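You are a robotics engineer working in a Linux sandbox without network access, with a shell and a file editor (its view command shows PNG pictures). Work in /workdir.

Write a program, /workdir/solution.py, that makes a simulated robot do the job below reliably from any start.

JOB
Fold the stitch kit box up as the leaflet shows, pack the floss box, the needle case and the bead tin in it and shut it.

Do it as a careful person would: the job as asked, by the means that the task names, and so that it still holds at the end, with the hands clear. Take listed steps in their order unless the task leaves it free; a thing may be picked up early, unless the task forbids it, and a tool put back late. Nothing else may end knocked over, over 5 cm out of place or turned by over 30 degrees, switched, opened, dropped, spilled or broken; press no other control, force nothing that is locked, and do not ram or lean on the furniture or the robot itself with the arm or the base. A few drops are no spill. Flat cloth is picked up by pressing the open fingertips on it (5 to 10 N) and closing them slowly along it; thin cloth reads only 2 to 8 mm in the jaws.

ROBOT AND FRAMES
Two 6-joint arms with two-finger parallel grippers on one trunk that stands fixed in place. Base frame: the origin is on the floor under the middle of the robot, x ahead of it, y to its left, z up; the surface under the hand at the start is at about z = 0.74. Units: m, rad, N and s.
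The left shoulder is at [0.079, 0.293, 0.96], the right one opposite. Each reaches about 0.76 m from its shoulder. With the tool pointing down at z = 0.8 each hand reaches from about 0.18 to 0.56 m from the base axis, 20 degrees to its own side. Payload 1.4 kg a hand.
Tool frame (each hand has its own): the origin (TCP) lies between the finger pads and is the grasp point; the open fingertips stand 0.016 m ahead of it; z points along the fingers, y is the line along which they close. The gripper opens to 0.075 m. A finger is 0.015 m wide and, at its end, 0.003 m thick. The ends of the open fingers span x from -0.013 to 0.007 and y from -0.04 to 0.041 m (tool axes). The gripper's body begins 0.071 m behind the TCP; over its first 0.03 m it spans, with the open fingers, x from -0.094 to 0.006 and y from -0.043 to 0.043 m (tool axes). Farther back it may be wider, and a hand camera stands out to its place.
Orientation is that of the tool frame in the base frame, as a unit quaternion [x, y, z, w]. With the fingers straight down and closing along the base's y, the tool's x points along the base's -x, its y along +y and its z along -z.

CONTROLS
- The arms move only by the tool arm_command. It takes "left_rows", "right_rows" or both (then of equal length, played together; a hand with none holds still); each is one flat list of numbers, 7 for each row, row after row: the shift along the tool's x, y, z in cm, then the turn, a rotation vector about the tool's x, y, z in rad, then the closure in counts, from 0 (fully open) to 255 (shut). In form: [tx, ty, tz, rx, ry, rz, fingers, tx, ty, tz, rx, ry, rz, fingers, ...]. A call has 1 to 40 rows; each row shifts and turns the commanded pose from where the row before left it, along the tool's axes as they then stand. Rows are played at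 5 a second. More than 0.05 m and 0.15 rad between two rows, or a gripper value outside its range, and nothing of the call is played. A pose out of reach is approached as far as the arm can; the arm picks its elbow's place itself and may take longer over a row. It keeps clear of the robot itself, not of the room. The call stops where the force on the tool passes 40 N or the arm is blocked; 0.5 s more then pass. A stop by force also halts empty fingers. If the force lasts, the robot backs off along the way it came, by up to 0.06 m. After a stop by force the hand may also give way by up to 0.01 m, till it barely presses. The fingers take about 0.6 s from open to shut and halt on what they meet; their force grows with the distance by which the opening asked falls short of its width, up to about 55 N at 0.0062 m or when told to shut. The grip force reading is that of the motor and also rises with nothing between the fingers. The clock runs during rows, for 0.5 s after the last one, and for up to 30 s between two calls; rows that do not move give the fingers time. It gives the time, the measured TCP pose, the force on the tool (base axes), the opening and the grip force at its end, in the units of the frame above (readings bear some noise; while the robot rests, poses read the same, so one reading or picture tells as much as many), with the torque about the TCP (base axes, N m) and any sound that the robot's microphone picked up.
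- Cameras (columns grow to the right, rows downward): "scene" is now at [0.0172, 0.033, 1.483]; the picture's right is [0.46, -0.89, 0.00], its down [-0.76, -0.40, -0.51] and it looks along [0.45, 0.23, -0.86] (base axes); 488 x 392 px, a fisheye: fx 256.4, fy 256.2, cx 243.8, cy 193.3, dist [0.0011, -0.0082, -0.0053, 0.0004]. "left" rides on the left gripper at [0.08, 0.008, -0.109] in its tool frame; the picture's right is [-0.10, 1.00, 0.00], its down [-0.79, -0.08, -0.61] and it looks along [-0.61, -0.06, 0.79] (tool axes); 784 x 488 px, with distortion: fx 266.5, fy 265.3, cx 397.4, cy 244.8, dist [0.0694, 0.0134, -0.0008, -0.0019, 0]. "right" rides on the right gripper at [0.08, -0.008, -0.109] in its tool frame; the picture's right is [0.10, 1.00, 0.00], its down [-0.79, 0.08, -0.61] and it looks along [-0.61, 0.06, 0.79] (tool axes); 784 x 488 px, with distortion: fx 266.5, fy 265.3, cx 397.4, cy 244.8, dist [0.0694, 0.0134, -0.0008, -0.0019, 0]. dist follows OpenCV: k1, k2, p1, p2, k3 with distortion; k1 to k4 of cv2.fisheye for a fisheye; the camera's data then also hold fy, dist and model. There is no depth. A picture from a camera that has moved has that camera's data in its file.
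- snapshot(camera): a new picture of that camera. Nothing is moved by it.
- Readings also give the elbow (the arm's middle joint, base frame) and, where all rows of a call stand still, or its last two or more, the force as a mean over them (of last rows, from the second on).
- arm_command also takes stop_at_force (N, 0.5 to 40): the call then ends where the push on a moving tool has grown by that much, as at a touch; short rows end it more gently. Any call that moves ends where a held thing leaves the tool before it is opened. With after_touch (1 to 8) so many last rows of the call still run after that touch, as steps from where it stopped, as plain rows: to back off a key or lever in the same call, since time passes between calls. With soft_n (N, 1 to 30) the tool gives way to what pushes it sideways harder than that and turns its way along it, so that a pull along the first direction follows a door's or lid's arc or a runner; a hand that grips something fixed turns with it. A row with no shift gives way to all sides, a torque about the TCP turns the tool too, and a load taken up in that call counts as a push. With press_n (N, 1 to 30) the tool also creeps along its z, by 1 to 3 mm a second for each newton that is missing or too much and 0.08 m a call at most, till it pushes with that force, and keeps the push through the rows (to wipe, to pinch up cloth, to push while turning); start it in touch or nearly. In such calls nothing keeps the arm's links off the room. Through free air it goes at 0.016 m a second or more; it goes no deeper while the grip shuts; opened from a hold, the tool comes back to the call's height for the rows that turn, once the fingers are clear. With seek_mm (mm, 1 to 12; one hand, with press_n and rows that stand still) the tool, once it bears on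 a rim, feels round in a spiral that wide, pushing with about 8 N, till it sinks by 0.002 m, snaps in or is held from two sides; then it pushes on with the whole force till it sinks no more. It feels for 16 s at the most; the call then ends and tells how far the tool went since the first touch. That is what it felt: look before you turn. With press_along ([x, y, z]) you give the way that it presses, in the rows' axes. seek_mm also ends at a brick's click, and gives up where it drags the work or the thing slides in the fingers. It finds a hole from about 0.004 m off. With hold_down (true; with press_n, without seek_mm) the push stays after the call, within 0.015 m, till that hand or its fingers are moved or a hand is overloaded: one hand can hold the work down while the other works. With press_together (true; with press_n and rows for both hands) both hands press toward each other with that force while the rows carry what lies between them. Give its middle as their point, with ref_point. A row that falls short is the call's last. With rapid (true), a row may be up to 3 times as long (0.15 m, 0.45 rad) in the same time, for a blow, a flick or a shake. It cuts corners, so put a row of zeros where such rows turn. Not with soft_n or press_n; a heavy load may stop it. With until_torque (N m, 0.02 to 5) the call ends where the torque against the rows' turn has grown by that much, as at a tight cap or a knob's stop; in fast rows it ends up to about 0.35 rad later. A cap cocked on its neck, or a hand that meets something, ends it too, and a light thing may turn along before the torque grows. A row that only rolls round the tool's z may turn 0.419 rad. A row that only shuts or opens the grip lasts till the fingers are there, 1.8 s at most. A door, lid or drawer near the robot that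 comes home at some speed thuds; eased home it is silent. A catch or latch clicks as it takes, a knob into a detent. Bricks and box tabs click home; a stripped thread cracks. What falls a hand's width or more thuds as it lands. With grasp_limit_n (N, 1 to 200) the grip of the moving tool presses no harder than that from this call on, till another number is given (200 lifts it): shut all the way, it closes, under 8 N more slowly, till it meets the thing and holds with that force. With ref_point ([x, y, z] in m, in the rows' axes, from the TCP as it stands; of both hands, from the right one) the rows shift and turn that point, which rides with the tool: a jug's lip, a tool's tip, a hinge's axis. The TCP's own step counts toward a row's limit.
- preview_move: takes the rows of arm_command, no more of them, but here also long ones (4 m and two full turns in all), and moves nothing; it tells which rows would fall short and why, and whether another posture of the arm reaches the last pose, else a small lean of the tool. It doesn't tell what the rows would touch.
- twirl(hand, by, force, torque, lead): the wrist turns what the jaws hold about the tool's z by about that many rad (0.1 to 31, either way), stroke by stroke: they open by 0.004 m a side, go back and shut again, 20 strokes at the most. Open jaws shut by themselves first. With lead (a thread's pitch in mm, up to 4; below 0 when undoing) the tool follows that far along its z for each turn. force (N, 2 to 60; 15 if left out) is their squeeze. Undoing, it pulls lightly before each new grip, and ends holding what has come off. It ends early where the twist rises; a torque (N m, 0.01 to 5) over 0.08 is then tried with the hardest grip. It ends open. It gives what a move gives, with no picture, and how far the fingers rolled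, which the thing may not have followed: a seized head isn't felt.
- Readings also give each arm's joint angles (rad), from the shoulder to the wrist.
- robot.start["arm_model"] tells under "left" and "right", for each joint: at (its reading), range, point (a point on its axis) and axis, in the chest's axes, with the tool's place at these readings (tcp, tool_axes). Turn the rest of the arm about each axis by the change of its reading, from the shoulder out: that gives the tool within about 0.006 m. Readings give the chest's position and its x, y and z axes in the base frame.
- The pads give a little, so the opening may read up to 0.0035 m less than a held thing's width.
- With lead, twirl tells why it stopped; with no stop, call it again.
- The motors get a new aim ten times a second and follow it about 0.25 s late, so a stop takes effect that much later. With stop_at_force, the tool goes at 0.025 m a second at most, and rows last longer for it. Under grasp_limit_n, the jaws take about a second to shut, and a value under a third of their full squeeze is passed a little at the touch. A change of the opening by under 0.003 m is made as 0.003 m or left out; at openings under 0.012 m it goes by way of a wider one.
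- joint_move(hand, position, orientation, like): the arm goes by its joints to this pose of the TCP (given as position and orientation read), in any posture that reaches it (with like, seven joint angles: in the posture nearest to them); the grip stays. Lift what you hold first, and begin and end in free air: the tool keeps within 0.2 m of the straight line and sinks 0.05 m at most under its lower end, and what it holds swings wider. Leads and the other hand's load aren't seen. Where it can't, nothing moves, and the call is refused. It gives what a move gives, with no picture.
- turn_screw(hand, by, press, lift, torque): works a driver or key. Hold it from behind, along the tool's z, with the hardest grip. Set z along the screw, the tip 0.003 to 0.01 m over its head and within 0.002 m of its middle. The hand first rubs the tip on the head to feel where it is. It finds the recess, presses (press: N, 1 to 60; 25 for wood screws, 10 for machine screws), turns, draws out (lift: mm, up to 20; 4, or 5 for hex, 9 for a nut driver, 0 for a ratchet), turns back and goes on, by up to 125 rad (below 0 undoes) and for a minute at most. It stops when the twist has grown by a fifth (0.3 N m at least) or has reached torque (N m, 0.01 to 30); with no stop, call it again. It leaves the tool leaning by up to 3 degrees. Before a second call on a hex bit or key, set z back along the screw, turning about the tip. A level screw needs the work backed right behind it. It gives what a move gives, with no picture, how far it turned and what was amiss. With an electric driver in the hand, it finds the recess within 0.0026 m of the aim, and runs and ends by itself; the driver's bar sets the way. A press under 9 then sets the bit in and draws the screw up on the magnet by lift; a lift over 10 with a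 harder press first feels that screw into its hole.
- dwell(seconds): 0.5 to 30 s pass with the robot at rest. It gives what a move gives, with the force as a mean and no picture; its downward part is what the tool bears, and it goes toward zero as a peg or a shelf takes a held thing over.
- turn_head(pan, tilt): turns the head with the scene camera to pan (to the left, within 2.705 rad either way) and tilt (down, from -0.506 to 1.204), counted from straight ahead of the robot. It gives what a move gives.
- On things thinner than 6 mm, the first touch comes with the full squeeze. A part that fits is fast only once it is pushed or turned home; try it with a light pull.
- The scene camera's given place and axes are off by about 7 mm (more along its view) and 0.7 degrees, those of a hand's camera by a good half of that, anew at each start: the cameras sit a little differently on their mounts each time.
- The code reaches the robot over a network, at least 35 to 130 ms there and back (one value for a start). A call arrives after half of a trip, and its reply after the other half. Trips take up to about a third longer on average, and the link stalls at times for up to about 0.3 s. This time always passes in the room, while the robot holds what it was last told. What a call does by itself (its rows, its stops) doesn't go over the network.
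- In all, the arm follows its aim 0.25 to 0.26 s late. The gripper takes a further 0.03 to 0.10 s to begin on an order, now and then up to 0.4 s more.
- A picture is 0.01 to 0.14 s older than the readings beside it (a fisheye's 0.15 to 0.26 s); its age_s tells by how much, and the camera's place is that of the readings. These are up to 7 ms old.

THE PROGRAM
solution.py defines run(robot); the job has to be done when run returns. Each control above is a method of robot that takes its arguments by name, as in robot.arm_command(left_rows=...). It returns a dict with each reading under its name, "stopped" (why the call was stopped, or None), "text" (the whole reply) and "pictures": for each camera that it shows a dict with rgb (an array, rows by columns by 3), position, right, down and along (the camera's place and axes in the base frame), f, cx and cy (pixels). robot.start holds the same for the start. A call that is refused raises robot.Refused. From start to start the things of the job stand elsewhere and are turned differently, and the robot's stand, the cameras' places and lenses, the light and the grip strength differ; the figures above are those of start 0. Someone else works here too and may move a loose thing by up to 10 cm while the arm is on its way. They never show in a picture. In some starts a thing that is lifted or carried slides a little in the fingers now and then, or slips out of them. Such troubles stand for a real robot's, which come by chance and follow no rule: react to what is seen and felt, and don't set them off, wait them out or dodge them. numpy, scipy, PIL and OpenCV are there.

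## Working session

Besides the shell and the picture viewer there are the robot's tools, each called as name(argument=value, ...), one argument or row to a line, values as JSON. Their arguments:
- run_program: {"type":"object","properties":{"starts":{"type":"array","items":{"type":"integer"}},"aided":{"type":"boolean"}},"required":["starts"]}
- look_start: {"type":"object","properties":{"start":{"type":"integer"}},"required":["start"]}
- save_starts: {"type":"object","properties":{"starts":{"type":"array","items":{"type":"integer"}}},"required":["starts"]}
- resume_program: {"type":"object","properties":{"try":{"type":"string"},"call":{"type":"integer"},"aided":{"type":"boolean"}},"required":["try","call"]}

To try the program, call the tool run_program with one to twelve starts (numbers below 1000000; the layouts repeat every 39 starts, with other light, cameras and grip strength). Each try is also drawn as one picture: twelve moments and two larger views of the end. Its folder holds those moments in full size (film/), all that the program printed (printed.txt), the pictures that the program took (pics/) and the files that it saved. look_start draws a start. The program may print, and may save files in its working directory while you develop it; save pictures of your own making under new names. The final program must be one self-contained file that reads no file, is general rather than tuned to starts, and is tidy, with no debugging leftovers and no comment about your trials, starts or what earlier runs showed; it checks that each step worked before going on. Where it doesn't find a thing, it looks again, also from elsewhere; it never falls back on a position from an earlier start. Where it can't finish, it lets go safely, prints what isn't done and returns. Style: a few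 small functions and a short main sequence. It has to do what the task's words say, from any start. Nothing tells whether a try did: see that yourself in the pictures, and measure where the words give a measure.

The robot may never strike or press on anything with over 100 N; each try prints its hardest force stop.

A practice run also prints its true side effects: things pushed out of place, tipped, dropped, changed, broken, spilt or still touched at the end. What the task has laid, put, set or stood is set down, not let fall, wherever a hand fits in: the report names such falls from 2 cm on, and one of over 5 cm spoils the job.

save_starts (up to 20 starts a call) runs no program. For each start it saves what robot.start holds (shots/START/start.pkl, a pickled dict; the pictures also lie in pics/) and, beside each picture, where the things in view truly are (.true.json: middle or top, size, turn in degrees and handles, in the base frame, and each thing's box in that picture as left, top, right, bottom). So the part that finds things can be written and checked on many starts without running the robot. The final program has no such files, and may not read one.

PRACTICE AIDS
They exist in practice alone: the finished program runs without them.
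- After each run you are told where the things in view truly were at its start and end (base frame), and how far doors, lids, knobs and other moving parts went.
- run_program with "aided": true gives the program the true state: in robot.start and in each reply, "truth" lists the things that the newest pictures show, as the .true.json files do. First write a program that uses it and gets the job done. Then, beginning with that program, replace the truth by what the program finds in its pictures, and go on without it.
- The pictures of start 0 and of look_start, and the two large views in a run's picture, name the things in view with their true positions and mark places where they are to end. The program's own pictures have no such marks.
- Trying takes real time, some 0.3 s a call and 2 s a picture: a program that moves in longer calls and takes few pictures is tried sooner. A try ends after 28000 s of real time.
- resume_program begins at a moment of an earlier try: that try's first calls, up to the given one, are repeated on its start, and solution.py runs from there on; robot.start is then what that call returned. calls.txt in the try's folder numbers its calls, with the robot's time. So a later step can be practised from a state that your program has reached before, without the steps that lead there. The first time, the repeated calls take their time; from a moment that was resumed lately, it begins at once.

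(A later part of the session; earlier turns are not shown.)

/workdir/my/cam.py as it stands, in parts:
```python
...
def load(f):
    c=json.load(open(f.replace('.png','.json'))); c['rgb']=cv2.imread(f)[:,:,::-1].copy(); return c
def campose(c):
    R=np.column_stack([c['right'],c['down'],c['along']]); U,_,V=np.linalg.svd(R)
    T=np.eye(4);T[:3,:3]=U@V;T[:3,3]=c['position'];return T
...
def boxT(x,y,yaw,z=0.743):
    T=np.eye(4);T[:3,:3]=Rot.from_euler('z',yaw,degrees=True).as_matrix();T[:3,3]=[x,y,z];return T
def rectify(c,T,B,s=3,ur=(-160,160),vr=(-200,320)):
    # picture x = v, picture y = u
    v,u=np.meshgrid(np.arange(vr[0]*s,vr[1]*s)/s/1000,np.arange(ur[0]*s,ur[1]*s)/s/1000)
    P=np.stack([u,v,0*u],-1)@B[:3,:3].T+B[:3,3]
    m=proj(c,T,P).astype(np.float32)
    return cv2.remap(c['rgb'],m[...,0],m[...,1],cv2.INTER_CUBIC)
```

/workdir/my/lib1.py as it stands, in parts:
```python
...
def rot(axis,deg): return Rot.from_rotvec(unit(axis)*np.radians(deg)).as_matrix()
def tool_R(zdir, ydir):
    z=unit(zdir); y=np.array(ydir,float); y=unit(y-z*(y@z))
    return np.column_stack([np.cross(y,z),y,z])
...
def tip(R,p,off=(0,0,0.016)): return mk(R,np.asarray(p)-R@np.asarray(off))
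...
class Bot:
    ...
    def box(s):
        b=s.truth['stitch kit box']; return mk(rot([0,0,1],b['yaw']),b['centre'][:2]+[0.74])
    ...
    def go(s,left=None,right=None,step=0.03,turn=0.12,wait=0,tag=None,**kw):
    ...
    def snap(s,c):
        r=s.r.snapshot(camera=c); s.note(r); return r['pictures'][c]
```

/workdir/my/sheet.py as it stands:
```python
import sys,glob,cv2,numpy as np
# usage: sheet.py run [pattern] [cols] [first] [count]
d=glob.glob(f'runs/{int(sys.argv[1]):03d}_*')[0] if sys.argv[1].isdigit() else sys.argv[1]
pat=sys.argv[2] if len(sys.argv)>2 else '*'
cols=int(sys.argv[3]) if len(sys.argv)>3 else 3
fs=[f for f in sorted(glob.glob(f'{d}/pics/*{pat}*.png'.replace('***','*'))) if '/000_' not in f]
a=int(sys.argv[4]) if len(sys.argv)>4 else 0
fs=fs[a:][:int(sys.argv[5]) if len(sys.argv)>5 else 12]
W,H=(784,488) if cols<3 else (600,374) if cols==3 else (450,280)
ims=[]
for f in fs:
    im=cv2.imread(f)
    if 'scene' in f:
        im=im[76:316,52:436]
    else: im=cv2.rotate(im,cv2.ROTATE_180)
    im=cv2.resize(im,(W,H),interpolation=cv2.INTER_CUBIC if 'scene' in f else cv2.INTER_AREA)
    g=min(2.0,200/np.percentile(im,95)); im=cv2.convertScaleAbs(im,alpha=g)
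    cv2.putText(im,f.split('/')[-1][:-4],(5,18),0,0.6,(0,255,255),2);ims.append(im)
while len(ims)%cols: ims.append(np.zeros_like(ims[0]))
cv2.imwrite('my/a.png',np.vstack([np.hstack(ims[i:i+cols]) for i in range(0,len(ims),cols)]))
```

run_program(
  starts=[4],
  aided=true,
)

```text
start 4: the program ran to its end; ended at 48 s after 36 calls; force stops 0; side effects: hw box is still touched; picture: runs/008_start4/film.png
truly, at the start (base frame, m): stitch kit box middle [0.436, 0.048, 0.741], turned -1.0 degrees; floss box middle [0.277, -0.214, 0.75], turned 67.0 degrees; stitch kit box inside top [0.436, 0.05, 0.743], turned -1.0 degrees; needle case middle [0.373, -0.355, 0.748], turned 9.0 degrees; bead tin middle [0.365, -0.244, 0.749], turned 149.0 degrees; stitch kit box left side middle [0.325, 0.05, 0.741], turned to 0.0 degrees (shut 90.0, open 0.0); stitch kit box left front ear middle [0.323, -0.047, 0.741], turned to -0.0 degrees (shut 90.0, open 0.0); stitch kit box left back ear middle [0.327, 0.145, 0.741], turned to 0.0 degrees (shut 90.0, open 0.0); stitch kit box front wall middle [0.434, -0.047, 0.741], turned to -0.0 degrees (shut 90.0, open 0.0); stitch kit box wall top middle [0.433, -0.075, 0.741], turned to -0.0 degrees (shut 90.0, open 0.0); stitch kit box inner wall middle [0.433, -0.102, 0.741], turned to 0.0 degrees (shut 90.0, open 0.0); stitch kit box back wall middle [0.437, 0.144, 0.741], turned to -0.0 degrees (shut 90.0, open 0.0); stitch kit box left lid wing middle [0.339, 0.239, 0.741], turned to 0.0 degrees (shut 90.0, open 0.0); stitch kit box right side middle [0.546, 0.046, 0.741], turned to 0.0 degrees (shut 90.0, open 0.0); stitch kit box lid middle [0.439, 0.235, 0.741], turned to -0.0 degrees (shut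 90.0, open 0.0); stitch kit box right front ear middle [0.544, -0.051, 0.741], turned to -0.0 degrees (shut 90.0, open 0.0)
truly, at the end (base frame, m): stitch kit box middle [0.444, 0.037, 0.741], turned 0.0 degrees; floss box middle [0.277, -0.214, 0.75], turned 67.0 degrees; stitch kit box inside top [0.444, 0.039, 0.743], turned 0.0 degrees; needle case middle [0.373, -0.355, 0.748], turned 9.0 degrees; bead tin middle [0.365, -0.244, 0.749], turned 149.0 degrees; stitch kit box left side middle [0.333, 0.037, 0.741], turned to 0.0 degrees (shut 90.0, open 0.0); stitch kit box back wall middle [0.443, 0.133, 0.742], turned to 0.1 degrees (shut 90.0, open 0.0); stitch kit box left front ear middle [0.333, -0.061, 0.742], turned to 0.1 degrees (shut 90.0, open 0.0); stitch kit box right side middle [0.554, 0.038, 0.742], turned to 0.2 degrees (shut 90.0, open 0.0); stitch kit box left back ear middle [0.333, 0.132, 0.742], turned to 0.2 degrees (shut 90.0, open 0.0); stitch kit box front wall middle [0.444, -0.059, 0.742], turned to 0.2 degrees (shut 90.0, open 0.0); stitch kit box right back ear middle [0.554, 0.133, 0.742], turned to 0.1 degrees (shut 90.0, open 0.0); stitch kit box wall top middle [0.444, -0.086, 0.742], turned to -0.0 degrees (shut 90.0, open 0.0); stitch kit box right front ear middle [0.555, -0.06, 0.742], turned to -0.0 degrees (shut 90.0, open 0.0); stitch kit box lid middle [0.443, 0.223, 0.742], turned to -0.1 degrees (shut 90.0, open 0.0); stitch kit box inner wall middle [0.444, -0.113, 0.742], turned to -0.0 degrees (shut 90.0, open 0.0)
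truly, parts that move: stitch kit box left side turns from 90 (shut) to 0 (open) degrees: 0 at the start, 0 to 1.1 on the way, 0 at the end; stitch kit box left front ear turns from 90 (shut) to 0 (open) degrees: -0 at the start, -0 to 0.1 on the way, 0.1 at the end; stitch kit box left back ear turns from 90 (shut) to 0 (open) degrees: 0 at the start, 0 to 0.2 on the way, 0.2 at the end; stitch kit box front wall turns from 90 (shut) to 0 (open) degrees: -0 at the start, -0 to 0.2 on the way, 0.2 at the end; stitch kit box wall top turns from 90 (shut) to 0 (open) degrees: -0 at the start, -0 to -0 on the way, -0 at the end; stitch kit box inner wall turns from 90 (shut) to 0 (open) degrees: 0 at the start, 0 to 0 on the way, -0 at the end; stitch kit box back wall turns from 90 (shut) to 0 (open) degrees: -0 at the start, -0 to 0.1 on the way, 0.1 at the end; stitch kit box left lid wing turns from 90 (shut) to 0 (open) degrees: 0 at the start, 0 to 0 on the way, 0 at the end
41.  39.   1.] 0 t0
back       t=18 r:tip[316.9  43.9  36.1] e[ 0.1 -0.2  2. ] F[ 2.7  5.2 -0.8] w75 | box [441.  39.   1.] 0 t0
alpha 25 -1 22 0.03
down       t=21 r:tip[332.5  39.9  19.1] e[ 0.8 -0.8 -4.6] F[-0.4 -1.7  2.6] w75 | box [441.  39.   1.] 0 t0
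[ 297.2   40.   742.7 1000. ]
in         t=23 r:tip[341.9  39.7  17. ] e[20.6 -0.7 -1.9] F[-7.  -3.2  4.8] w75 | box [442.  39.   1.] 0 t0
[ 305.6   39.1  742.7 1000. ]
up         t=24 r:tip[355.6  35.3  30. ] e[7.3 3.5 8.3] F[ 0.1 -0.3 -1.6] w75 | box [443.  38.   1.] 0 t0
back       t=25 r:tip[316.7  37.6  43.5] e[-0.5  1.4  2.9] F[ 3.9  6.3 -1.9] w75 | box [443.  38.   1.] 0 t0
alpha 12 -15 32 0.03
down       t=28 r:tip[338.2  38.8  11.1] e[ 0.  -0.8 -4.9] F[-1.2 -2.1  4.3] w75 | box [443.  38.   1.] 0 t0
[ 300.1   38.8  742.7 1000. ]
in         t=31 r:tip[346.4  38.2   6.3] e[ 30.3  -0.4 -13.4] F[-7.5 -3.1  8.1] w75 | box [443.  38.   1.] 0 t0
[ 307.6   37.8  741.8 1000. ]
up         t=32 r:tip[361.6  33.5  18.9] e[15.6  4.2 11.1] F[ 2.8  3.3 -2.5] w75 | box [444.  38.   1.] 0 t0 LS1
back       t=33 r:tip[321.3  37.9  36.2] e[-0.3 -0.   1.9] F[ 1.6  4.1 -0.8] w75 | box [444.  37.   1.] 0 t0 LS1
alpha 5 -1 22 0.03
down       t=36 r:tip[340.5  37.2   6.4] e[-0.5 -0.2 -5. ] F[-1.1  0.2  2.7] w75 | box [444.  37.   1.] 0 t0 LS1
[ 301.7   37.3  742.7 1000. ]
   >> right hand out of reach, approached as far as the arm can: row 7 (row 7: the arm would meet the other arm; short by 0.004 m and 0.0 rad)
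in         t=38 r:tip[346.5  36.6   4.7] e[0. 0. 0.] F[-4.  -2.4  1.2] w75 | box [444.  37.   1.] 0 t0 LS1
[ 307.6   36.7  743.  1000. ]
   >> right hand out of reach, approached as far as the arm can: row 1 (row 1: the arm would meet the other arm; short by 0.015 m and 0.017 rad)
up         t=39 r:tip[346.6  36.6   4.7] e[0. 0. 0.] F[-4.  -1.5  2.4] w75 | box [444.  37.   1.] 0 t0 LS1
back       t=40 r:tip[335.7  37.2  28.3] e[-12.3  -0.1   5.1] F[ 2.3  3.4 -0.2] w75 | box [444.  37.   1.] 0 t0 LS1
alpha 12 -1 22 0.003
down       t=43 r:tip[349.6  39.3  14.6] e[-9.9 -2.1 -8.3] F[-3.6 -3.8  4.4] w75 | box [444.  37.   1.] 0 t0
[ 311.8   39.3  745.1 1000. ]
in         t=45 r:tip[368.5  38.4  13.2] e[ 0.5 -1.2 -6.1] F[-5.7 -2.5  3.3] w75 | box [444.  37.   1.] 0 t0
[ 330.4   38.1  745.3 1000. ]
up         t=47 r:tip[378.   37.7  23.3] e[-8.5 -0.5  6.9] F[ 0.3  0.5 -1.9] w75 | box [444.  37.   1.] 0 t0
back       t=48 r:tip[335.3  36.6  31.5] e[-12.7   0.5   6.8] F[ 3.4  4.6 -1. ] w75 | box [444.  37.   1.] 0 t0
```

```bash
cd /workdir; cat > my/t4.py <<'E'
import sys;sys.path.insert(0,'my')
from cam import *
from scipy.ndimage import gaussian_filter1d
for i in range(39):
    c=load(f'shots/{i}/pics/000_scene.png')
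    im=rectify(c,campose(c),boxT(0,0,0,0.74),s=0.5,ur=(150,450),vr=(-300,300)).astype(float).mean(2)
    g=np.median(gaussian_filter1d(im,1.5,axis=0,order=1),axis=1); k=np.argmax(g)
    T={}
    for cc in ['scene','left','right']:
        for t in json.load(open(f'shots/{i}/pics/000_{cc}.true.json'))['things']: T[t['name']]=t
    print(i,'edge',150+2*k,round(g[k],1),T['stitch kit box']['centre'][:2],T['stitch kit box']['yaw'],round(T['stitch kit box']['centre'][0]*1000-150-2*k))
E
python3 my/t4.py
```

```text
0 edge 190 24.0 [0.4, 0.207] 4.0 210
1 edge 230 14.7 [0.372, 0.085] -22.0 142
2 edge 228 5.3 [0.344, 0.082] 1.0 116
3 edge 226 13.3 [0.391, 0.101] -38.0 165
4 edge 212 15.0 [0.436, 0.048] -1.0 224
5 edge 328 14.1 [0.474, 0.173] 39.0 146
6 edge 266 17.3 [0.471, 0.145] 24.0 205
7 edge 192 20.3 [0.418, 0.21] 6.0 226
8 edge 230 15.6 [0.447, -0.024] 36.0 217
9 edge 194 22.4 [0.367, 0.091] 5.0 173
10 edge 314 18.2 [0.488, 0.161] 20.0 174
11 edge 282 17.4 [0.509, 0.022] 27.0 227
12 edge 224 15.6 [0.363, 0.211] 22.0 139
13 edge 184 18.0 [0.438, 0.245] -20.0 254
14 edge 220 16.1 [0.393, 0.156] 26.0 173
15 edge 274 13.8 [0.428, 0.012] -12.0 154
16 edge 226 18.2 [0.462, 0.213] -24.0 236
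17 edge 228 19.0 [0.44, 0.143] 8.0 212
18 edge 234 13.5 [0.448, 0.201] 16.0 214
19 edge 180 33.1 [0.433, 0.048] -1.0 253
20 edge 232 15.6 [0.45, 0.145] -14.0 218
21 edge 188 21.8 [0.363, 0.151] 161.0 175
22 edge 272 18.2 [0.513, 0.205] 26.0 241
23 edge 232 11.4 [0.386, -0.004] -24.0 154
24 edge 276 17.0 [0.443, 0.183] 43.0 167
25 edge 230 18.8 [0.412, 0.194] -150.0 182
26 edge 226 18.7 [0.39, 0.034] -1.0 164
27 edge 318 9.9 [0.454, 0.148] 4.0 136
28 edge 184 26.0 [0.363, 0.304] -178.0 179
29 edge 202 21.2 [0.35, 0.064] -142.0 148
30 edge 226 19.0 [0.438, 0.141] -8.0 212
31 edge 280 16.0 [0.48, 0.06] 19.0 200
32 edge 228 20.8 [0.417, 0.144] -38.0 189
33 edge 226 17.3 [0.405, 0.108] -25.0 179
34 edge 228 12.9 [0.414, 0.286] -1.0 186
35 edge 222 12.3 [0.425, 0.194] -22.0 203
36 edge 272 17.6 [0.515, 0.222] -10.0 243
37 edge 290 17.6 [0.498, 0.076] 15.0 208
38 edge 222 22.2 [0.498, 0.037] 7.0 276
```

```bash
cd /workdir; cat my/lib1.py > solution.py; cat >> solution.py <<'E'
def run(robot):
    b=Bot(robot); W=lambda u,v,z: (b.box()@[u/1000,v/1000,z/1000,1])[:3]
    D=tool_R([0,0,-1],[0,1,0])
    robot.turn_head(pan=0,tilt=1.1)
    b.go(left=(tip(D,W(20,30,60)),0),right=(tip(D,[0.3,-0.15,0.9]),0),tag='above')
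    b.snap('scene')
    p=W(0,50,-20)
    b.go(left=tip(D,p+[0,0,0.03]));b.go(left=tip(D,p),step=0.01,tag='press')
    b.go(left=tip(rot([0,0,1],-4)@D,p+[-0.045,-0.08,0]),step=0.01,tag='drag')
    b.go(left=tip(D,p+[-0.045,-0.08,0.08]),tag='up')
    RL=rot([1,0,0],-40)@D
    b.go(left=(tip(RL,W(20,30,20)),255));b.go(left=tip(RL,W(20,30,-5)),step=0.01);b.go(left=tip(RL,W(15,38,-30)),step=0.01,tag='hold')
    b.snap('scene')
    o=(0,0.039,0.016)
    RR=rot([0,1,0],-40)@rot([0,0,1],90)@D
    B=b.box(); V=lambda u,v,z: (B@[u/1000,v/1000,z/1000,1])[:3]
    b.go(right=tip(RR,V(-150,-30,40),o))
    b.go(right=tip(RR,V(-150,-30,-15),o),step=0.01,tag='down')
    b.go(right=tip(RR,V(-122,-30,-15),o),step=0.01,tag='in');b.snap('right')
    for a in (0,10,20,30,45,60):
        b.go(right=tip(RR,V(-86.5-36*np.cos(np.radians(a)),-30,36*np.sin(np.radians(a))),o),step=0.01,tag=f'a{a}',wait=3);print(b.last['right_mean force'])
    b.snap('right');b.snap('scene')
    b.go(right=tip(RR,V(-160,-30,25),o),tag='back');b.snap('right')
    b.go(right=b.cmd['right'],wait=20,tag='wait')
E
```

```text
(no output)
```

run_program(
  starts=[27],
  aided=true,
)

```text
start 27: the program ran to its end; ended at 38 s after 26 calls; force stops 0; side effects: hw box is still touched; picture: runs/009_start27/film.png
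truly, at the start (base frame, m): stitch kit box middle [0.454, 0.148, 0.741], turned 4.0 degrees; floss box middle [0.59, -0.075, 0.75], turned 110.0 degrees; stitch kit box inside top [0.454, 0.15, 0.743], turned 4.0 degrees; needle case middle [0.372, -0.095, 0.748], turned -96.0 degrees; bead tin middle [0.465, -0.136, 0.749], turned 172.0 degrees; stitch kit box left back ear middle [0.336, 0.235, 0.741], turned to 0.0 degrees (shut 90.0, open 0.0); stitch kit box left side middle [0.343, 0.14, 0.741], turned to -0.0 degrees (shut 90.0, open 0.0); stitch kit box back wall middle [0.446, 0.244, 0.741], turned to -0.0 degrees (shut 90.0, open 0.0); stitch kit box left lid wing middle [0.339, 0.329, 0.741], turned to 0.0 degrees (shut 90.0, open 0.0); stitch kit box left front ear middle [0.351, 0.043, 0.741], turned to -0.0 degrees (shut 90.0, open 0.0); stitch kit box lid middle [0.439, 0.334, 0.741], turned to -0.0 degrees (shut 90.0, open 0.0); stitch kit box front wall middle [0.461, 0.053, 0.741], turned to -0.0 degrees (shut 90.0, open 0.0); stitch kit box wall top middle [0.463, 0.026, 0.741], turned to -0.0 degrees (shut 90.0, open 0.0); stitch kit box right back ear middle [0.556, 0.252, 0.741], turned to 0.0 degrees (shut 90.0, open 0.0); stitch kit box right side middle [0.564, 0.157, 0.741], turned to 0.0 degrees (shut 90.0, open 0.0); stitch kit box inner wall middle [0.465, -0.001, 0.741], turned to 0.0 degrees (shut 90.0, open 0.0)
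truly, at the end (base frame, m): stitch kit box middle [0.433, 0.082, 0.741], turned 2.0 degrees; floss box middle [0.59, -0.075, 0.75], turned 110.0 degrees; stitch kit box inside top [0.433, 0.083, 0.743], turned 2.0 degrees; needle case middle [0.361, -0.124, 0.748], turned -88.0 degrees; bead tin middle [0.465, -0.136, 0.749], turned 172.0 degrees; stitch kit box back wall middle [0.429, 0.177, 0.741], turned to 0.0 degrees (shut 90.0, open 0.0); stitch kit box left side middle [0.323, 0.077, 0.742], turned to 0.9 degrees (shut 90.0, open 0.0); stitch kit box right side middle [0.544, 0.086, 0.742], turned to 0.2 degrees (shut 90.0, open 0.0); stitch kit box left front ear middle [0.327, -0.02, 0.742], turned to -0.0 degrees (shut 90.0, open 0.0); stitch kit box right back ear middle [0.54, 0.181, 0.742], turned to 0.2 degrees (shut 90.0, open 0.0); stitch kit box left back ear middle [0.319, 0.172, 0.742], turned to 0.2 degrees (shut 90.0, open 0.0); stitch kit box front wall middle [0.438, -0.014, 0.742], turned to 0.1 degrees (shut 90.0, open 0.0); stitch kit box lid middle [0.426, 0.268, 0.742], turned to -0.0 degrees (shut 90.0, open 0.0); stitch kit box right front ear middle [0.548, -0.011, 0.742], turned to -0.0 degrees (shut 90.0, open 0.0); stitch kit box wall top middle [0.439, -0.041, 0.742], turned to 0.0 degrees (shut 90.0, open 0.0); stitch kit box right lid wing middle [0.525, 0.275, 0.742], turned to 0.0 degrees (shut 90.0, open 0.0)
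truly, parts that move: stitch kit box left back ear turns from 90 (shut) to 0 (open) degrees: 0 at the start, 0 to 0.2 on the way, 0.2 at the end; stitch kit box left side turns from 90 (shut) to 0 (open) degrees: -0 at the start, -0 to 2.5 on the way, 0.9 at the end; stitch kit box back wall turns from 90 (shut) to 0 (open) degrees: -0 at the start, -0 to -0 on the way, 0 at the end; stitch kit box left lid wing turns from 90 (shut) to 0 (open) degrees: 0 at the start, 0 to 0 on the way, 0 at the end; stitch kit box left front ear turns from 90 (shut) to 0 (open) degrees: -0 at the start, -0 to -0 on the way, -0 at the end; stitch kit box lid turns from 90 (shut) to 0 (open) degrees: -0 at the start, -0 to -0 on the way, -0 at the end; stitch kit box front wall turns from 90 (shut) to 0 (open) degrees: -0 at the start, -0 to 0.1 on the way, 0.1 at the end; stitch kit box wall top turns from 90 (shut) to 0 (open) degrees: -0 at the start, -0 to -0 on the way, 0 at the end
above      t=5 l:tip[470.5 176.8  61.6] e[ 1.5  2.5 -1.6] F[-3.6  0.2  1.6] w75 r:tip[ 296.6 -153.5  161.3] e[ 3.3  3.5 -1.3] F[-2.9 -0.7 -0.3] w75 | box [454. 148.   1.] 4 t0
press      t=7 l:tip[447.7 197.1   1.5] e[  2.7   0.8 -21.5] F[-5.8  0.6  8.4] w75 | box [454. 148.   1.] 4 t0
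drag       t=10 l:tip[429.6 126.5   3. ] e[-22.9  -8.5 -23. ] F[4.3 2.6 9.6] w75 | box [436.  85.   1.] 2 t0
up         t=11 l:tip[406.8 120.2  57. ] e[-1.3 -2.2  3. ] F[ 7.4 -1.8 -2.1] w75 | box [433.  82.   1.] 2 t0
hold       t=16 l:tip[451.4 111.8   1.7] e[ -4.7   7.8 -30.8] F[0.3 1.9 9.5] w0 | box [433.  82.   1.] 2 t0
down       t=21 r:tip[313.4  48.6  12.6] e[ 0.6 -1.7 -2.6] F[ 0.4 -0.2  2.2] w75 | box [433.  82.   1.] 2 t0
in         t=23 r:tip[340.2  47.3  13.1] e[ 1.8  0.5 -3. ] F[-1.3 -3.8  2.1] w75 | box [433.  82.   1.] 2 t0
a0         t=24 r:tip[339.1  46.2  21.5] e[2.4 1.4 3.5] F[-0.5 -0.8 -1.4] w75 | box [433.  82.   1.] 2 t0
[-0.14, -0.42, -1.35]
a10        t=26 r:tip[339.4  46.3  26.5] e[2.7 1.4 4.8] F[-0.3  0.4 -2. ] w75 | box [433.  82.   1.] 2 t0 LS2
[0.11, 0.63, -2.14]
a20        t=27 r:tip[338.9  45.7  29.4] e[4.7 2.  7.8] F[-1.3  0.5 -1.9] w75 | box [433.  82.   1.] 2 t0 LS1
[-0.53, -0.86, -2.23]
a30        t=29 r:tip[342.6  48.   39.1] e[ 3.6 -0.1  3.9] F[-0.7 -0.6 -1.5] w75 | box [433.  82.   1.] 2 t0 LS1
[-0.27, 0.5, -1.55]
a45        t=30 r:tip[349.1  47.8  46.7] e[3.  0.3 3.8] F[ 0.4 -0.8 -0.8] w75 | box [433.  82.   1.] 2 t0 LS1
[-0.52, -0.7, -1.72]
a60        t=32 r:tip[356.7  47.   52.8] e[2.8 1.3 3.5] F[-0.8 -0.5 -1.1] w75 | box [433.  82.   1.] 2 t0 LS1
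[-0.41, -0.2, -1.82]
back       t=33 r:tip[304.5  47.4  47.6] e[-0.5 -1.   2.4] F[ 0.5  2.7 -1. ] w75 | box [433.  82.   1.] 2 t0 LS1
wait       t=38 r:tip[304.   47.8  47.6] e[ 0.  -1.3  2.4] F[ 0.6  1.8 -1.7] w75 | box [433.  82.   1.] 2 t0 LS1
```

```bash
cd /workdir; python3 my/sheet.py 9 '*' 2 0 6
```

```text
(no output)
```

View /workdir/my/a.png

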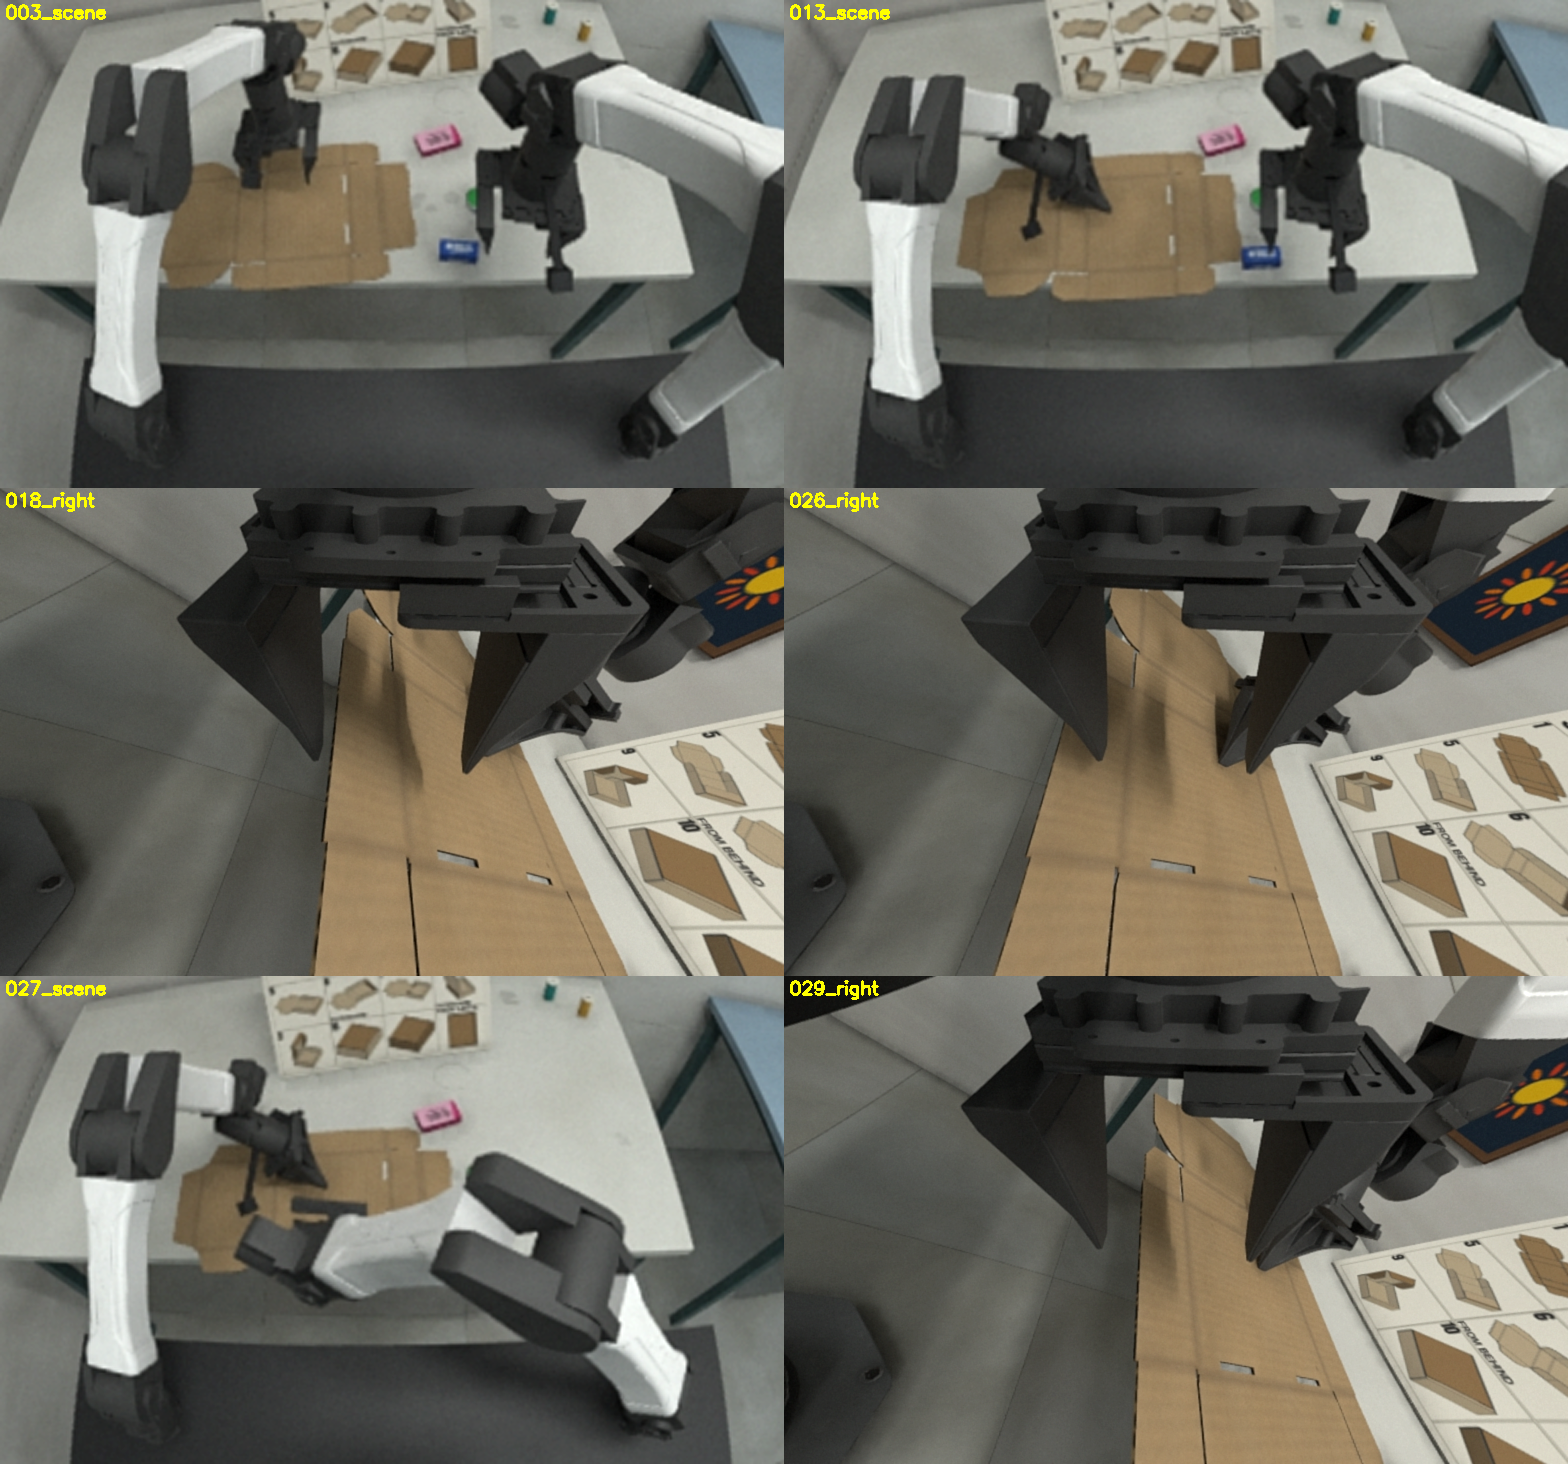

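```bash
cd /workdir; cat my/lib1.py > solution.py; cat >> solution.py <<'E'
def run(robot):
    b=Bot(robot); W=lambda u,v,z: (b.box()@[u/1000,v/1000,z/1000,1])[:3]
    D=tool_R([0,0,-1],[0,1,0])
    robot.turn_head(pan=0,tilt=1.1)
    b.go(left=(tip(D,W(20,30,60)),0),right=(tip(D,[0.3,-0.15,0.9]),0),tag='above')
    p=W(0,50,-20)
    b.go(left=tip(D,p+[0,0,0.03]));b.go(left=tip(D,p),step=0.01,tag='press')
    b.go(left=tip(rot([0,0,1],-4)@D,p+[-0.06,-0.06,0]),step=0.01,tag='drag')
    b.go(left=tip(D,p+[-0.045,-0.06,0.08]),tag='up')
    RL=rot([1,0,0],-45)@D
    b.go(left=(tip(RL,W(30,30,20)),255));b.go(left=tip(RL,W(30,30,-5)),step=0.01);b.go(left=tip(RL,W(25,38,-30)),step=0.01,tag='hold')
    b.snap('scene')
    o=(0,0.039,0.016)
    RR=rot([0,1,0],-40)@rot([0,0,1],90)@D
    B=b.box(); V=lambda u,v,z: (B@[u/1000+0.009,v/1000,z/1000,1])[:3]
    b.go(right=tip(RR,V(-150,-50,40),o))
    b.go(right=tip(RR,V(-150,-50,-15),o),step=0.01,tag='down')
    b.go(right=tip(RR,V(-120,-50,-15),o),step=0.01,tag='in');b.snap('right')
    arc=lambda a,r=34: tip(RR,V(-86.5-r*np.cos(np.radians(a)),-50,r*np.sin(np.radians(a))),o)
    for a in (0,10,20,30,45):
        b.go(right=arc(a),step=0.01,tag=f'a{a}',wait=3);print(b.last['right_mean force'])
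    b.snap('right')
    for top in (45,70,90,110,130):
        b.go(right=[arc(a) for a in range(10,top+1,10)] if top>45 else arc(top),step=0.01,tag=f'a{top}',wait=3);print(b.last['right_mean force'])
        b.go(right=[arc(a) for a in range(top,0,-10)],step=0.01,tag='back')
        b.go(right=b.cmd['right'],wait=20,tag='wait')
    b.snap('right')
E
```

```text
(no output)
```

run_program(
  starts=[27],
  aided=true,
)

```text
start 27: the program ran to its end; ended at 81 s after 36 calls; force stops 0; side effects: hw box is still touched; picture: runs/010_start27/film.png
truly, at the start (base frame, m): stitch kit box middle [0.454, 0.148, 0.741], turned 4.0 degrees; floss box middle [0.59, -0.075, 0.75], turned 110.0 degrees; stitch kit box inside top [0.454, 0.15, 0.743], turned 4.0 degrees; needle case middle [0.372, -0.095, 0.748], turned -96.0 degrees; bead tin middle [0.465, -0.136, 0.749], turned 172.0 degrees; stitch kit box left back ear middle [0.336, 0.235, 0.741], turned to 0.0 degrees (shut 90.0, open 0.0); stitch kit box left side middle [0.343, 0.14, 0.741], turned to -0.0 degrees (shut 90.0, open 0.0); stitch kit box back wall middle [0.446, 0.244, 0.741], turned to -0.0 degrees (shut 90.0, open 0.0); stitch kit box left lid wing middle [0.339, 0.329, 0.741], turned to 0.0 degrees (shut 90.0, open 0.0); stitch kit box left front ear middle [0.351, 0.043, 0.741], turned to -0.0 degrees (shut 90.0, open 0.0); stitch kit box lid middle [0.439, 0.334, 0.741], turned to -0.0 degrees (shut 90.0, open 0.0); stitch kit box front wall middle [0.461, 0.053, 0.741], turned to -0.0 degrees (shut 90.0, open 0.0); stitch kit box wall top middle [0.463, 0.026, 0.741], turned to -0.0 degrees (shut 90.0, open 0.0); stitch kit box right back ear middle [0.556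, 0.252, 0.741], turned to 0.0 degrees (shut 90.0, open 0.0); stitch kit box right side middle [0.564, 0.157, 0.741], turned to 0.0 degrees (shut 90.0, open 0.0); stitch kit box inner wall middle [0.465, -0.001, 0.741], turned to 0.0 degrees (shut 90.0, open 0.0)
truly, at the end (base frame, m): stitch kit box middle [0.443, 0.093, 0.741], turned 8.0 degrees; floss box middle [0.59, -0.075, 0.75], turned 110.0 degrees; stitch kit box inside top [0.443, 0.095, 0.743], turned 8.0 degrees; needle case middle [0.369, -0.117, 0.748], turned -99.0 degrees; bead tin middle [0.465, -0.136, 0.749], turned 172.0 degrees; stitch kit box left side middle [0.333, 0.079, 0.742], turned to 0.0 degrees (shut 90.0, open 0.0); stitch kit box back wall middle [0.43, 0.188, 0.742], turned to 0.2 degrees (shut 90.0, open 0.0); stitch kit box left front ear middle [0.346, -0.018, 0.742], turned to -0.0 degrees (shut 90.0, open 0.0); stitch kit box right side middle [0.552, 0.108, 0.742], turned to 1.3 degrees (shut 90.0, open 0.0); stitch kit box right back ear middle [0.54, 0.202, 0.742], turned to 0.2 degrees (shut 90.0, open 0.0); stitch kit box left back ear middle [0.321, 0.173, 0.742], turned to 0.1 degrees (shut 90.0, open 0.0); stitch kit box front wall middle [0.455, -0.002, 0.742], turned to 0.1 degrees (shut 90.0, open 0.0); stitch kit box lid middle [0.418, 0.278, 0.742], turned to -0.3 degrees (shut 90.0, open 0.0); stitch kit box wall top middle [0.459, -0.029, 0.742], turned to 0.0 degrees (shut 90.0, open 0.0); stitch kit box right front ear middle [0.565, 0.011, 0.742], turned to -0.0 degrees (shut 90.0, open 0.0); stitch kit box right lid wing middle [0.517, 0.294, 0.742], turned to 0.3 degrees (shut 90.0, open 0.0)
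truly, parts that move: stitch kit box left back ear turns from 90 (shut) to 0 (open) degrees: 0 at the start, 0 to 0.2 on the way, 0.1 at the end; stitch kit box left side turns from 90 (shut) to 0 (open) degrees: -0 at the start, -0 to 12 on the way, 0 at the end; stitch kit box back wall turns from 90 (shut) to 0 (open) degrees: -0 at the start, -0 to 0.6 on the way, 0.2 at the end; stitch kit box left lid wing turns from 90 (shut) to 0 (open) degrees: 0 at the start, 0 to 0 on the way, 0 at the end; stitch kit box left front ear turns from 90 (shut) to 0 (open) degrees: -0 at the start, -0 to -0 on the way, -0 at the end; stitch kit box lid turns from 90 (shut) to 0 (open) degrees: -0 at the start, -0.3 to -0 on the way, -0.3 at the end; stitch kit box front wall turns from 90 (shut) to 0 (open) degrees: -0 at the start, -0 to 0.1 on the way, 0.1 at the end; stitch kit box wall top turns from 90 (shut) to 0 (open) degrees: -0 at the start, -0 to 0.1 on the way, 0 at the end
   1.] 2 t0
a0         t=24 r:tip[344.7  41.9  18. ] e[4.4 2.  7. ] F[-0.6  0.  -2.7] w75 | box [430.  97.   1.] 2 t0 LS3
[-0.08, 0.2, -3.08]
a10        t=26 r:tip[344.3  40.8  22.3] e[5.2 3.2 8.5] F[ 0.4  1.1 -3. ] w75 | box [430.  97.   2.] 2 t0 LS7
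[-0.14, 1.25, -3.76]
a20        t=27 r:tip[344.4  38.7  25.6] e[ 6.6  5.2 10.9] F[-0.1  0.2 -2.4] w75 | box [431.  96.   2.] 3 t1 LS8 RS1
[-1.01, 0.17, -3.75]
a30        t=28 r:tip[344.2  38.3  27.9] e[ 9.2  5.7 13.8] F[-0.8  0.5 -2.4] w75 | box [431.  96.   3.] 3 t1 LS8 RS1
[-1.32, 0.17, -4.37]
a45        t=30 r:tip[346.   36.9  31.7] e[12.6  7.2 17. ] F[-2.1 -1.6 -4.1] w75 | box [432.  95.   4.] 4 t1 LS10 RS2
[-1.94, -1.25, -3.62]
a45        t=31 r:tip[346.   36.8  31.8] e[12.6  7.3 16.9] F[-1.8 -0.2 -3.8] w75 | box [432.  95.   4.] 4 t1 LS10 RS2
[-2.03, -0.6, -3.34]
back       t=33 r:tip[343.4  39.   23.1] e[5.5 4.9 4.6] F[-0.5  0.8 -0.6] w75 | box [432.  96.   1.] 3 t0 LS6 RS1
wait       t=38 r:tip[343.3  39.   23.1] e[5.6 4.9 4.6] F[-0.3 -0.8 -0.3] w75 | box [432.  96.   1.] 3 t0 LS6 RS1
a70        t=40 r:tip[352.   31.7  35.1] e[18.7 12.6 21.2] F[-3.7 -0.3 -3.7] w75 | box [437.  93.   4.] 6 t2 LS10 RS2
[-3.46, -1.59, -3.37]
back       t=43 r:tip[344.2  37.3  26.9] e[5.1 6.6 3.7] F[0.5 1.2 0.4] w75 | box [437.  95.   1.] 5 t0 LS4 RS1
wait       t=47 r:tip[344.3  37.5  26.9] e[5.  6.4 3.7] F[-0.3 -0.2  0.2] w75 | box [437.  95.   1.] 5 t0 LS4 RS1
a90        t=50 r:tip[358.9  28.3  38.2] e[23.1 16.2 20. ] F[-4.3 -3.1 -1.4] w75 | box [444.  92.   4.] 8 t1 LS12 RS1
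[-4.82, -3.79, -2.29]
back       t=53 r:tip[349.9  45.3  35.1] e[-0.2 -1.  -4.1] F[0.8 0.3 0.9] w75 | box [443.  93.   1.] 8 t0 RS1
wait       t=58 r:tip[349.8  45.2  35. ] e[-0.1 -0.9 -4. ] F[ 0.6 -0.3  1.3] w75 | box [443.  93.   1.] 8 t0 RS1
a110       t=61 r:tip[393.   44.7  59. ] e[ 1.8  1.  -1.9] F[-0.6 -2.   0.3] w75 | box [443.  93.   1.] 8 t0 RS1
[-2.31, -3.64, 1.04]
back       t=64 r:tip[350.4  45.1  34.2] e[-0.7 -0.8 -3.3] F[-0.7 -0.2  0.7] w75 | box [443.  93.   1.] 8 t0 RS1
wait       t=69 r:tip[350.3  45.   34.2] e[-0.6 -0.7 -3.3] F[0.3 0.2 0.2] w75 | box [443.  93.   1.] 8 t0 RS1
a130       t=73 r:tip[401.6  44.7  52.7] e[ 3.4  1.3 -1.5] F[-0.9 -1.7  0.5] w75 | box [443.  93.   1.] 8 t0 RS1
[-1.88, -3.2, 0.97]
back       t=76 r:tip[350.3  45.1  33.6] e[-0.6 -0.8 -2.6] F[-0.1 -0.5  2.2] w75 | box [443.  93.   1.] 8 t0 RS1
wait       t=81 r:tip[350.4  45.   33.6] e[-0.7 -0.7 -2.7] F[-0.8  0.6  1.5] w75 | box [443.  93.   1.] 8 t0 RS1
```

```bash
cd /workdir; cat my/lib1.py > solution.py; cat >> solution.py <<'E'
def run(robot):
    b=Bot(robot); W=lambda u,v,z: (b.box()@[u/1000,v/1000,z/1000,1])[:3]
    D=tool_R([0,0,-1],[0,1,0])
    robot.turn_head(pan=0.2,tilt=1.15)
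    b.go(left=(tip(D,W(20,30,60)),0),right=(tip(rot([1,0,0],50)@D,[0.36,-0.1,0.86]),0),tag='above')
    p=W(0,50,-20)
    b.go(left=tip(D,p+[0,0,0.03]));b.go(left=tip(D,p),step=0.01,tag='press')
    b.go(left=tip(rot([0,0,1],-4)@D,p+[-0.065,0.0,0]),step=0.01,tag='drag')
    b.go(left=tip(D,p+[-0.045,0.0,0.08]),tag='up')
    B=b.box(); V=lambda u,v,z: (B@[u/1000,v/1000,z/1000,1])[:3]
    RA=lambda al: B[:3,:3]@rot([0,1,0],-al)@rot([0,0,1],-90)@D
    o=(0,-0.025,0.016)
    b.go(left=(tip(RA(45),V(-160,0,30),o),85))
    b.go(left=tip(RA(45),V(-160,0,-25),o),step=0.01,tag='down')
    b.go(left=tip(RA(45),V(-112,0,-25),o),step=0.01,tag='in');b.snap('left')
    b.go(left=tip(RA(45),V(-112,0,5),o),step=0.01,tag='up');b.snap('left')
    b.go(left=[(tip(RA(45),V(-110,0,10),(0,-0.025*(1-k/5),0.016)),85+170*k/5) for k in range(1,6)],wait=3,tag='close');b.snap('left');b.snap('right')
    arc=lambda a,r=24,dz=-6: tip(RA(90-a),V(-86.5-r*np.cos(np.radians(a)),0,dz+r*np.sin(np.radians(a))))
    for top in (45,70,90,110,130):
        b.go(left=(arc(top),255),step=0.01,tag=f'a{top}',wait=3);print(b.last['left_mean force'],b.last['left_wrist_torque'],b.last['left_grip_width']);b.snap('right')
        b.go(left=(arc(top),0),wait=3,tag='open')
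        b.go(left=b.cmd['left'],wait=20,tag='wait')
        b.go(left=(arc(top),255),wait=3,tag='shut')
    b.go(left=(arc(130),0),wait=3,tag='open')
    b.go(left=(arc(100,90),0),wait=3,tag='off')
    b.go(left=b.cmd['left'],wait=38,tag='wait')
    b.snap('right')
E
```

```text
(no output)
```

run_program(
  starts=[27],
  aided=true,
)

```text
start 27: the program crashed; ended at 65 s after 36 calls; force stops 0; side effects: none; picture: runs/011_start27/film.png
truly, at the start (base frame, m): stitch kit box middle [0.454, 0.148, 0.741], turned 4.0 degrees; floss box middle [0.59, -0.075, 0.75], turned 110.0 degrees; stitch kit box inside top [0.454, 0.15, 0.743], turned 4.0 degrees; needle case middle [0.372, -0.095, 0.748], turned -96.0 degrees; bead tin middle [0.465, -0.136, 0.749], turned 172.0 degrees; stitch kit box left back ear middle [0.336, 0.235, 0.741], turned to 0.0 degrees (shut 90.0, open 0.0); stitch kit box left side middle [0.343, 0.14, 0.741], turned to -0.0 degrees (shut 90.0, open 0.0); stitch kit box back wall middle [0.446, 0.244, 0.741], turned to -0.0 degrees (shut 90.0, open 0.0); stitch kit box left lid wing middle [0.339, 0.329, 0.741], turned to 0.0 degrees (shut 90.0, open 0.0); stitch kit box left front ear middle [0.351, 0.043, 0.741], turned to -0.0 degrees (shut 90.0, open 0.0); stitch kit box lid middle [0.439, 0.334, 0.741], turned to -0.0 degrees (shut 90.0, open 0.0); stitch kit box front wall middle [0.461, 0.053, 0.741], turned to -0.0 degrees (shut 90.0, open 0.0); stitch kit box wall top middle [0.463, 0.026, 0.741], turned to -0.0 degrees (shut 90.0, open 0.0); stitch kit box right back ear middle [0.556, 0.252, 0.741], turned to 0.0 degrees (shut 90.0, open 0.0); stitch kit box right side middle [0.564, 0.157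, 0.741], turned to 0.0 degrees (shut 90.0, open 0.0); stitch kit box inner wall middle [0.465, -0.001, 0.741], turned to 0.0 degrees (shut 90.0, open 0.0)
truly, at the end (base frame, m): stitch kit box middle [0.471, 0.151, 0.742], turned 5.0 degrees; floss box middle [0.59, -0.075, 0.75], turned 110.0 degrees; stitch kit box inside top [0.471, 0.153, 0.743], turned 5.0 degrees; needle case middle [0.372, -0.095, 0.748], turned -96.0 degrees; bead tin middle [0.465, -0.136, 0.749], turned 172.0 degrees; stitch kit box left side middle [0.36, 0.142, 0.742], turned to 0.5 degrees (shut 90.0, open 0.0); stitch kit box left back ear middle [0.353, 0.237, 0.742], turned to 0.1 degrees (shut 90.0, open 0.0); stitch kit box left front ear middle [0.369, 0.045, 0.742], turned to 0.0 degrees (shut 90.0, open 0.0); stitch kit box back wall middle [0.463, 0.247, 0.742], turned to -0.0 degrees (shut 90.0, open 0.0); stitch kit box front wall middle [0.479, 0.056, 0.742], turned to 0.2 degrees (shut 90.0, open 0.0); stitch kit box wall top middle [0.481, 0.029, 0.742], turned to 0.1 degrees (shut 90.0, open 0.0); stitch kit box inner wall middle [0.484, 0.002, 0.742], turned to 0.1 degrees (shut 90.0, open 0.0); stitch kit box left lid wing middle [0.355, 0.331, 0.742], turned to 0.0 degrees (shut 90.0, open 0.0); stitch kit box right side middle [0.581, 0.161, 0.742], turned to 0.1 degrees (shut 90.0, open 0.0); stitch kit box lid middle [0.455, 0.337, 0.741], turned to 0.0 degrees (shut 90.0, open 0.0); stitch kit box right back ear middle [0.573, 0.256, 0.742], turned to 0.4 degrees (shut 90.0, open 0.0)
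truly, parts that move: stitch kit box left back ear turns from 90 (shut) to 0 (open) degrees: 0 at the start, 0 to 0.1 on the way, 0.1 at the end; stitch kit box left side turns from 90 (shut) to 0 (open) degrees: -0 at the start, -0 to 0.5 on the way, 0.5 at the end; stitch kit box back wall turns from 90 (shut) to 0 (open) degrees: -0 at the start, -0.2 to -0 on the way, -0 at the end; stitch kit box left lid wing turns from 90 (shut) to 0 (open) degrees: 0 at the start, 0 to 0 on the way, 0 at the end; stitch kit box left front ear turns from 90 (shut) to 0 (open) degrees: -0 at the start, -0 to -0 on the way, 0 at the end; stitch kit box lid turns from 90 (shut) to 0 (open) degrees: -0 at the start, -0 to -0 on the way, 0 at the end; stitch kit box front wall turns from 90 (shut) to 0 (open) degrees: -0 at the start, -0 to 0.2 on the way, 0.2 at the end; stitch kit box wall top turns from 90 (shut) to 0 (open) degrees: -0 at the start, -0 to 0.1 on the way, 0.1 at the end
151.   2.] 5 t0
wait       t=30 l:tip[354.4 139.6  32. ] e[-13.4  -0.2 -19.8] F[-1.3  1.9  7.3] w74 | box [471. 151.   2.] 5 t0
shut       t=32 l:tip[343.  138.4  13.3] e[-2.8  0.5 -2.1] F[ 0.3  0.  -0.6] w0 | box [471. 151.   2.] 5 t0
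a70        t=34 l:tip[346.9 141.5  13.9] e[ 1.7 -1.7  2.7] F[ 0.1 -0.1  0. ] w0 | box [471. 151.   2.] 5 t0
[-0.87, 0.02, -1.55] [0.04, -0.03, 0.03] 0.0
open       t=36 l:tip[347.6 140.7  15.2] e[ 1.  -0.8  1.3] F[-0.5  0.  -0.6] w75 | box [471. 151.   2.] 5 t0
wait       t=41 l:tip[347.6 140.6  15.2] e[ 1.  -0.7  1.3] F[-0.7 -0.8 -0.2] w75 | box [471. 151.   2.] 5 t0
shut       t=43 l:tip[347.4 140.5  15.2] e[ 1.2 -0.6  1.3] F[-0.4 -0.2 -0.9] w0 | box [471. 151.   2.] 5 t0
a90        t=45 l:tip[356.6 140.8  19.2] e[ 0.4 -0.3 -1.2] F[-2.9  1.5  1.3] w0 | box [471. 151.   2.] 5 t0
[-2.94, 1.26, 1.19] [0.03, -0.01, 0.01] 0.0
open       t=47 l:tip[357.7 140.4  19.2] e[-0.8  0.1 -1.2] F[-0.5 -0.4  1. ] w75 | box [471. 151.   2.] 5 t0
wait       t=52 l:tip[357.6 140.5  19.2] e[-0.7 -0.  -1.2] F[-0.3 -0.9 -0.2] w75 | box [471. 151.   2.] 5 t0
shut       t=54 l:tip[357.3 140.8  18.9] e[-0.4 -0.2 -0.9] F[-0.1  0.6  0. ] w0 | box [471. 151.   2.] 5 t0
a110       t=55 l:tip[365.9 141.7  17.9] e[-0.7 -0.4 -1.4] F[-2.6  0.5  0.8] w0 | box [471. 151.   2.] 5 t0
[-3.77, 1.3, 0.79] [0.03, -0.04, -0.02] 0.0
open       t=57 l:tip[366.6 141.8  18. ] e[-1.4 -0.5 -1.5] F[-2.7  1.2 -0.3] w75 | box [471. 151.   2.] 5 t0
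wait       t=62 l:tip[366.8 141.8  18. ] e[-1.6 -0.5 -1.5] F[-2.2  0.5 -0.2] w75 | box [471. 151.   2.] 5 t0
shut       t=64 l:tip[366.9 141.5  18.2] e[-1.7 -0.2 -1.7] F[-1.4  0.5 -0.9] w0 | box [471. 151.   2.] 5 t0
   >> left hand out of reach, approached as far as the arm can: row 3 (row 3: joint 4 at its end (1 is at the shoulder); short by 0.004 m and 0.07 rad)
a130       t=65 l:tip[370.2 142.6  13.9] e[0. 0. 0.] F[-8.6  3.4  2.2] w0 | box [471. 151.   2.] 5 t0
Traceback (most recent call last):
  File "solution.py", line 91, in run
    b.go(left=(arc(top),255),step=0.01,tag=f'a{top}',wait=3);print(b.last['left_mean force'],b.last['left_wrist_torque'],b.last['left_grip_width']);b.snap('right')
                                                                   ~~~~~~^^^^^^^^^^^^^^^^^^^
KeyError: 'left_mean force'
```

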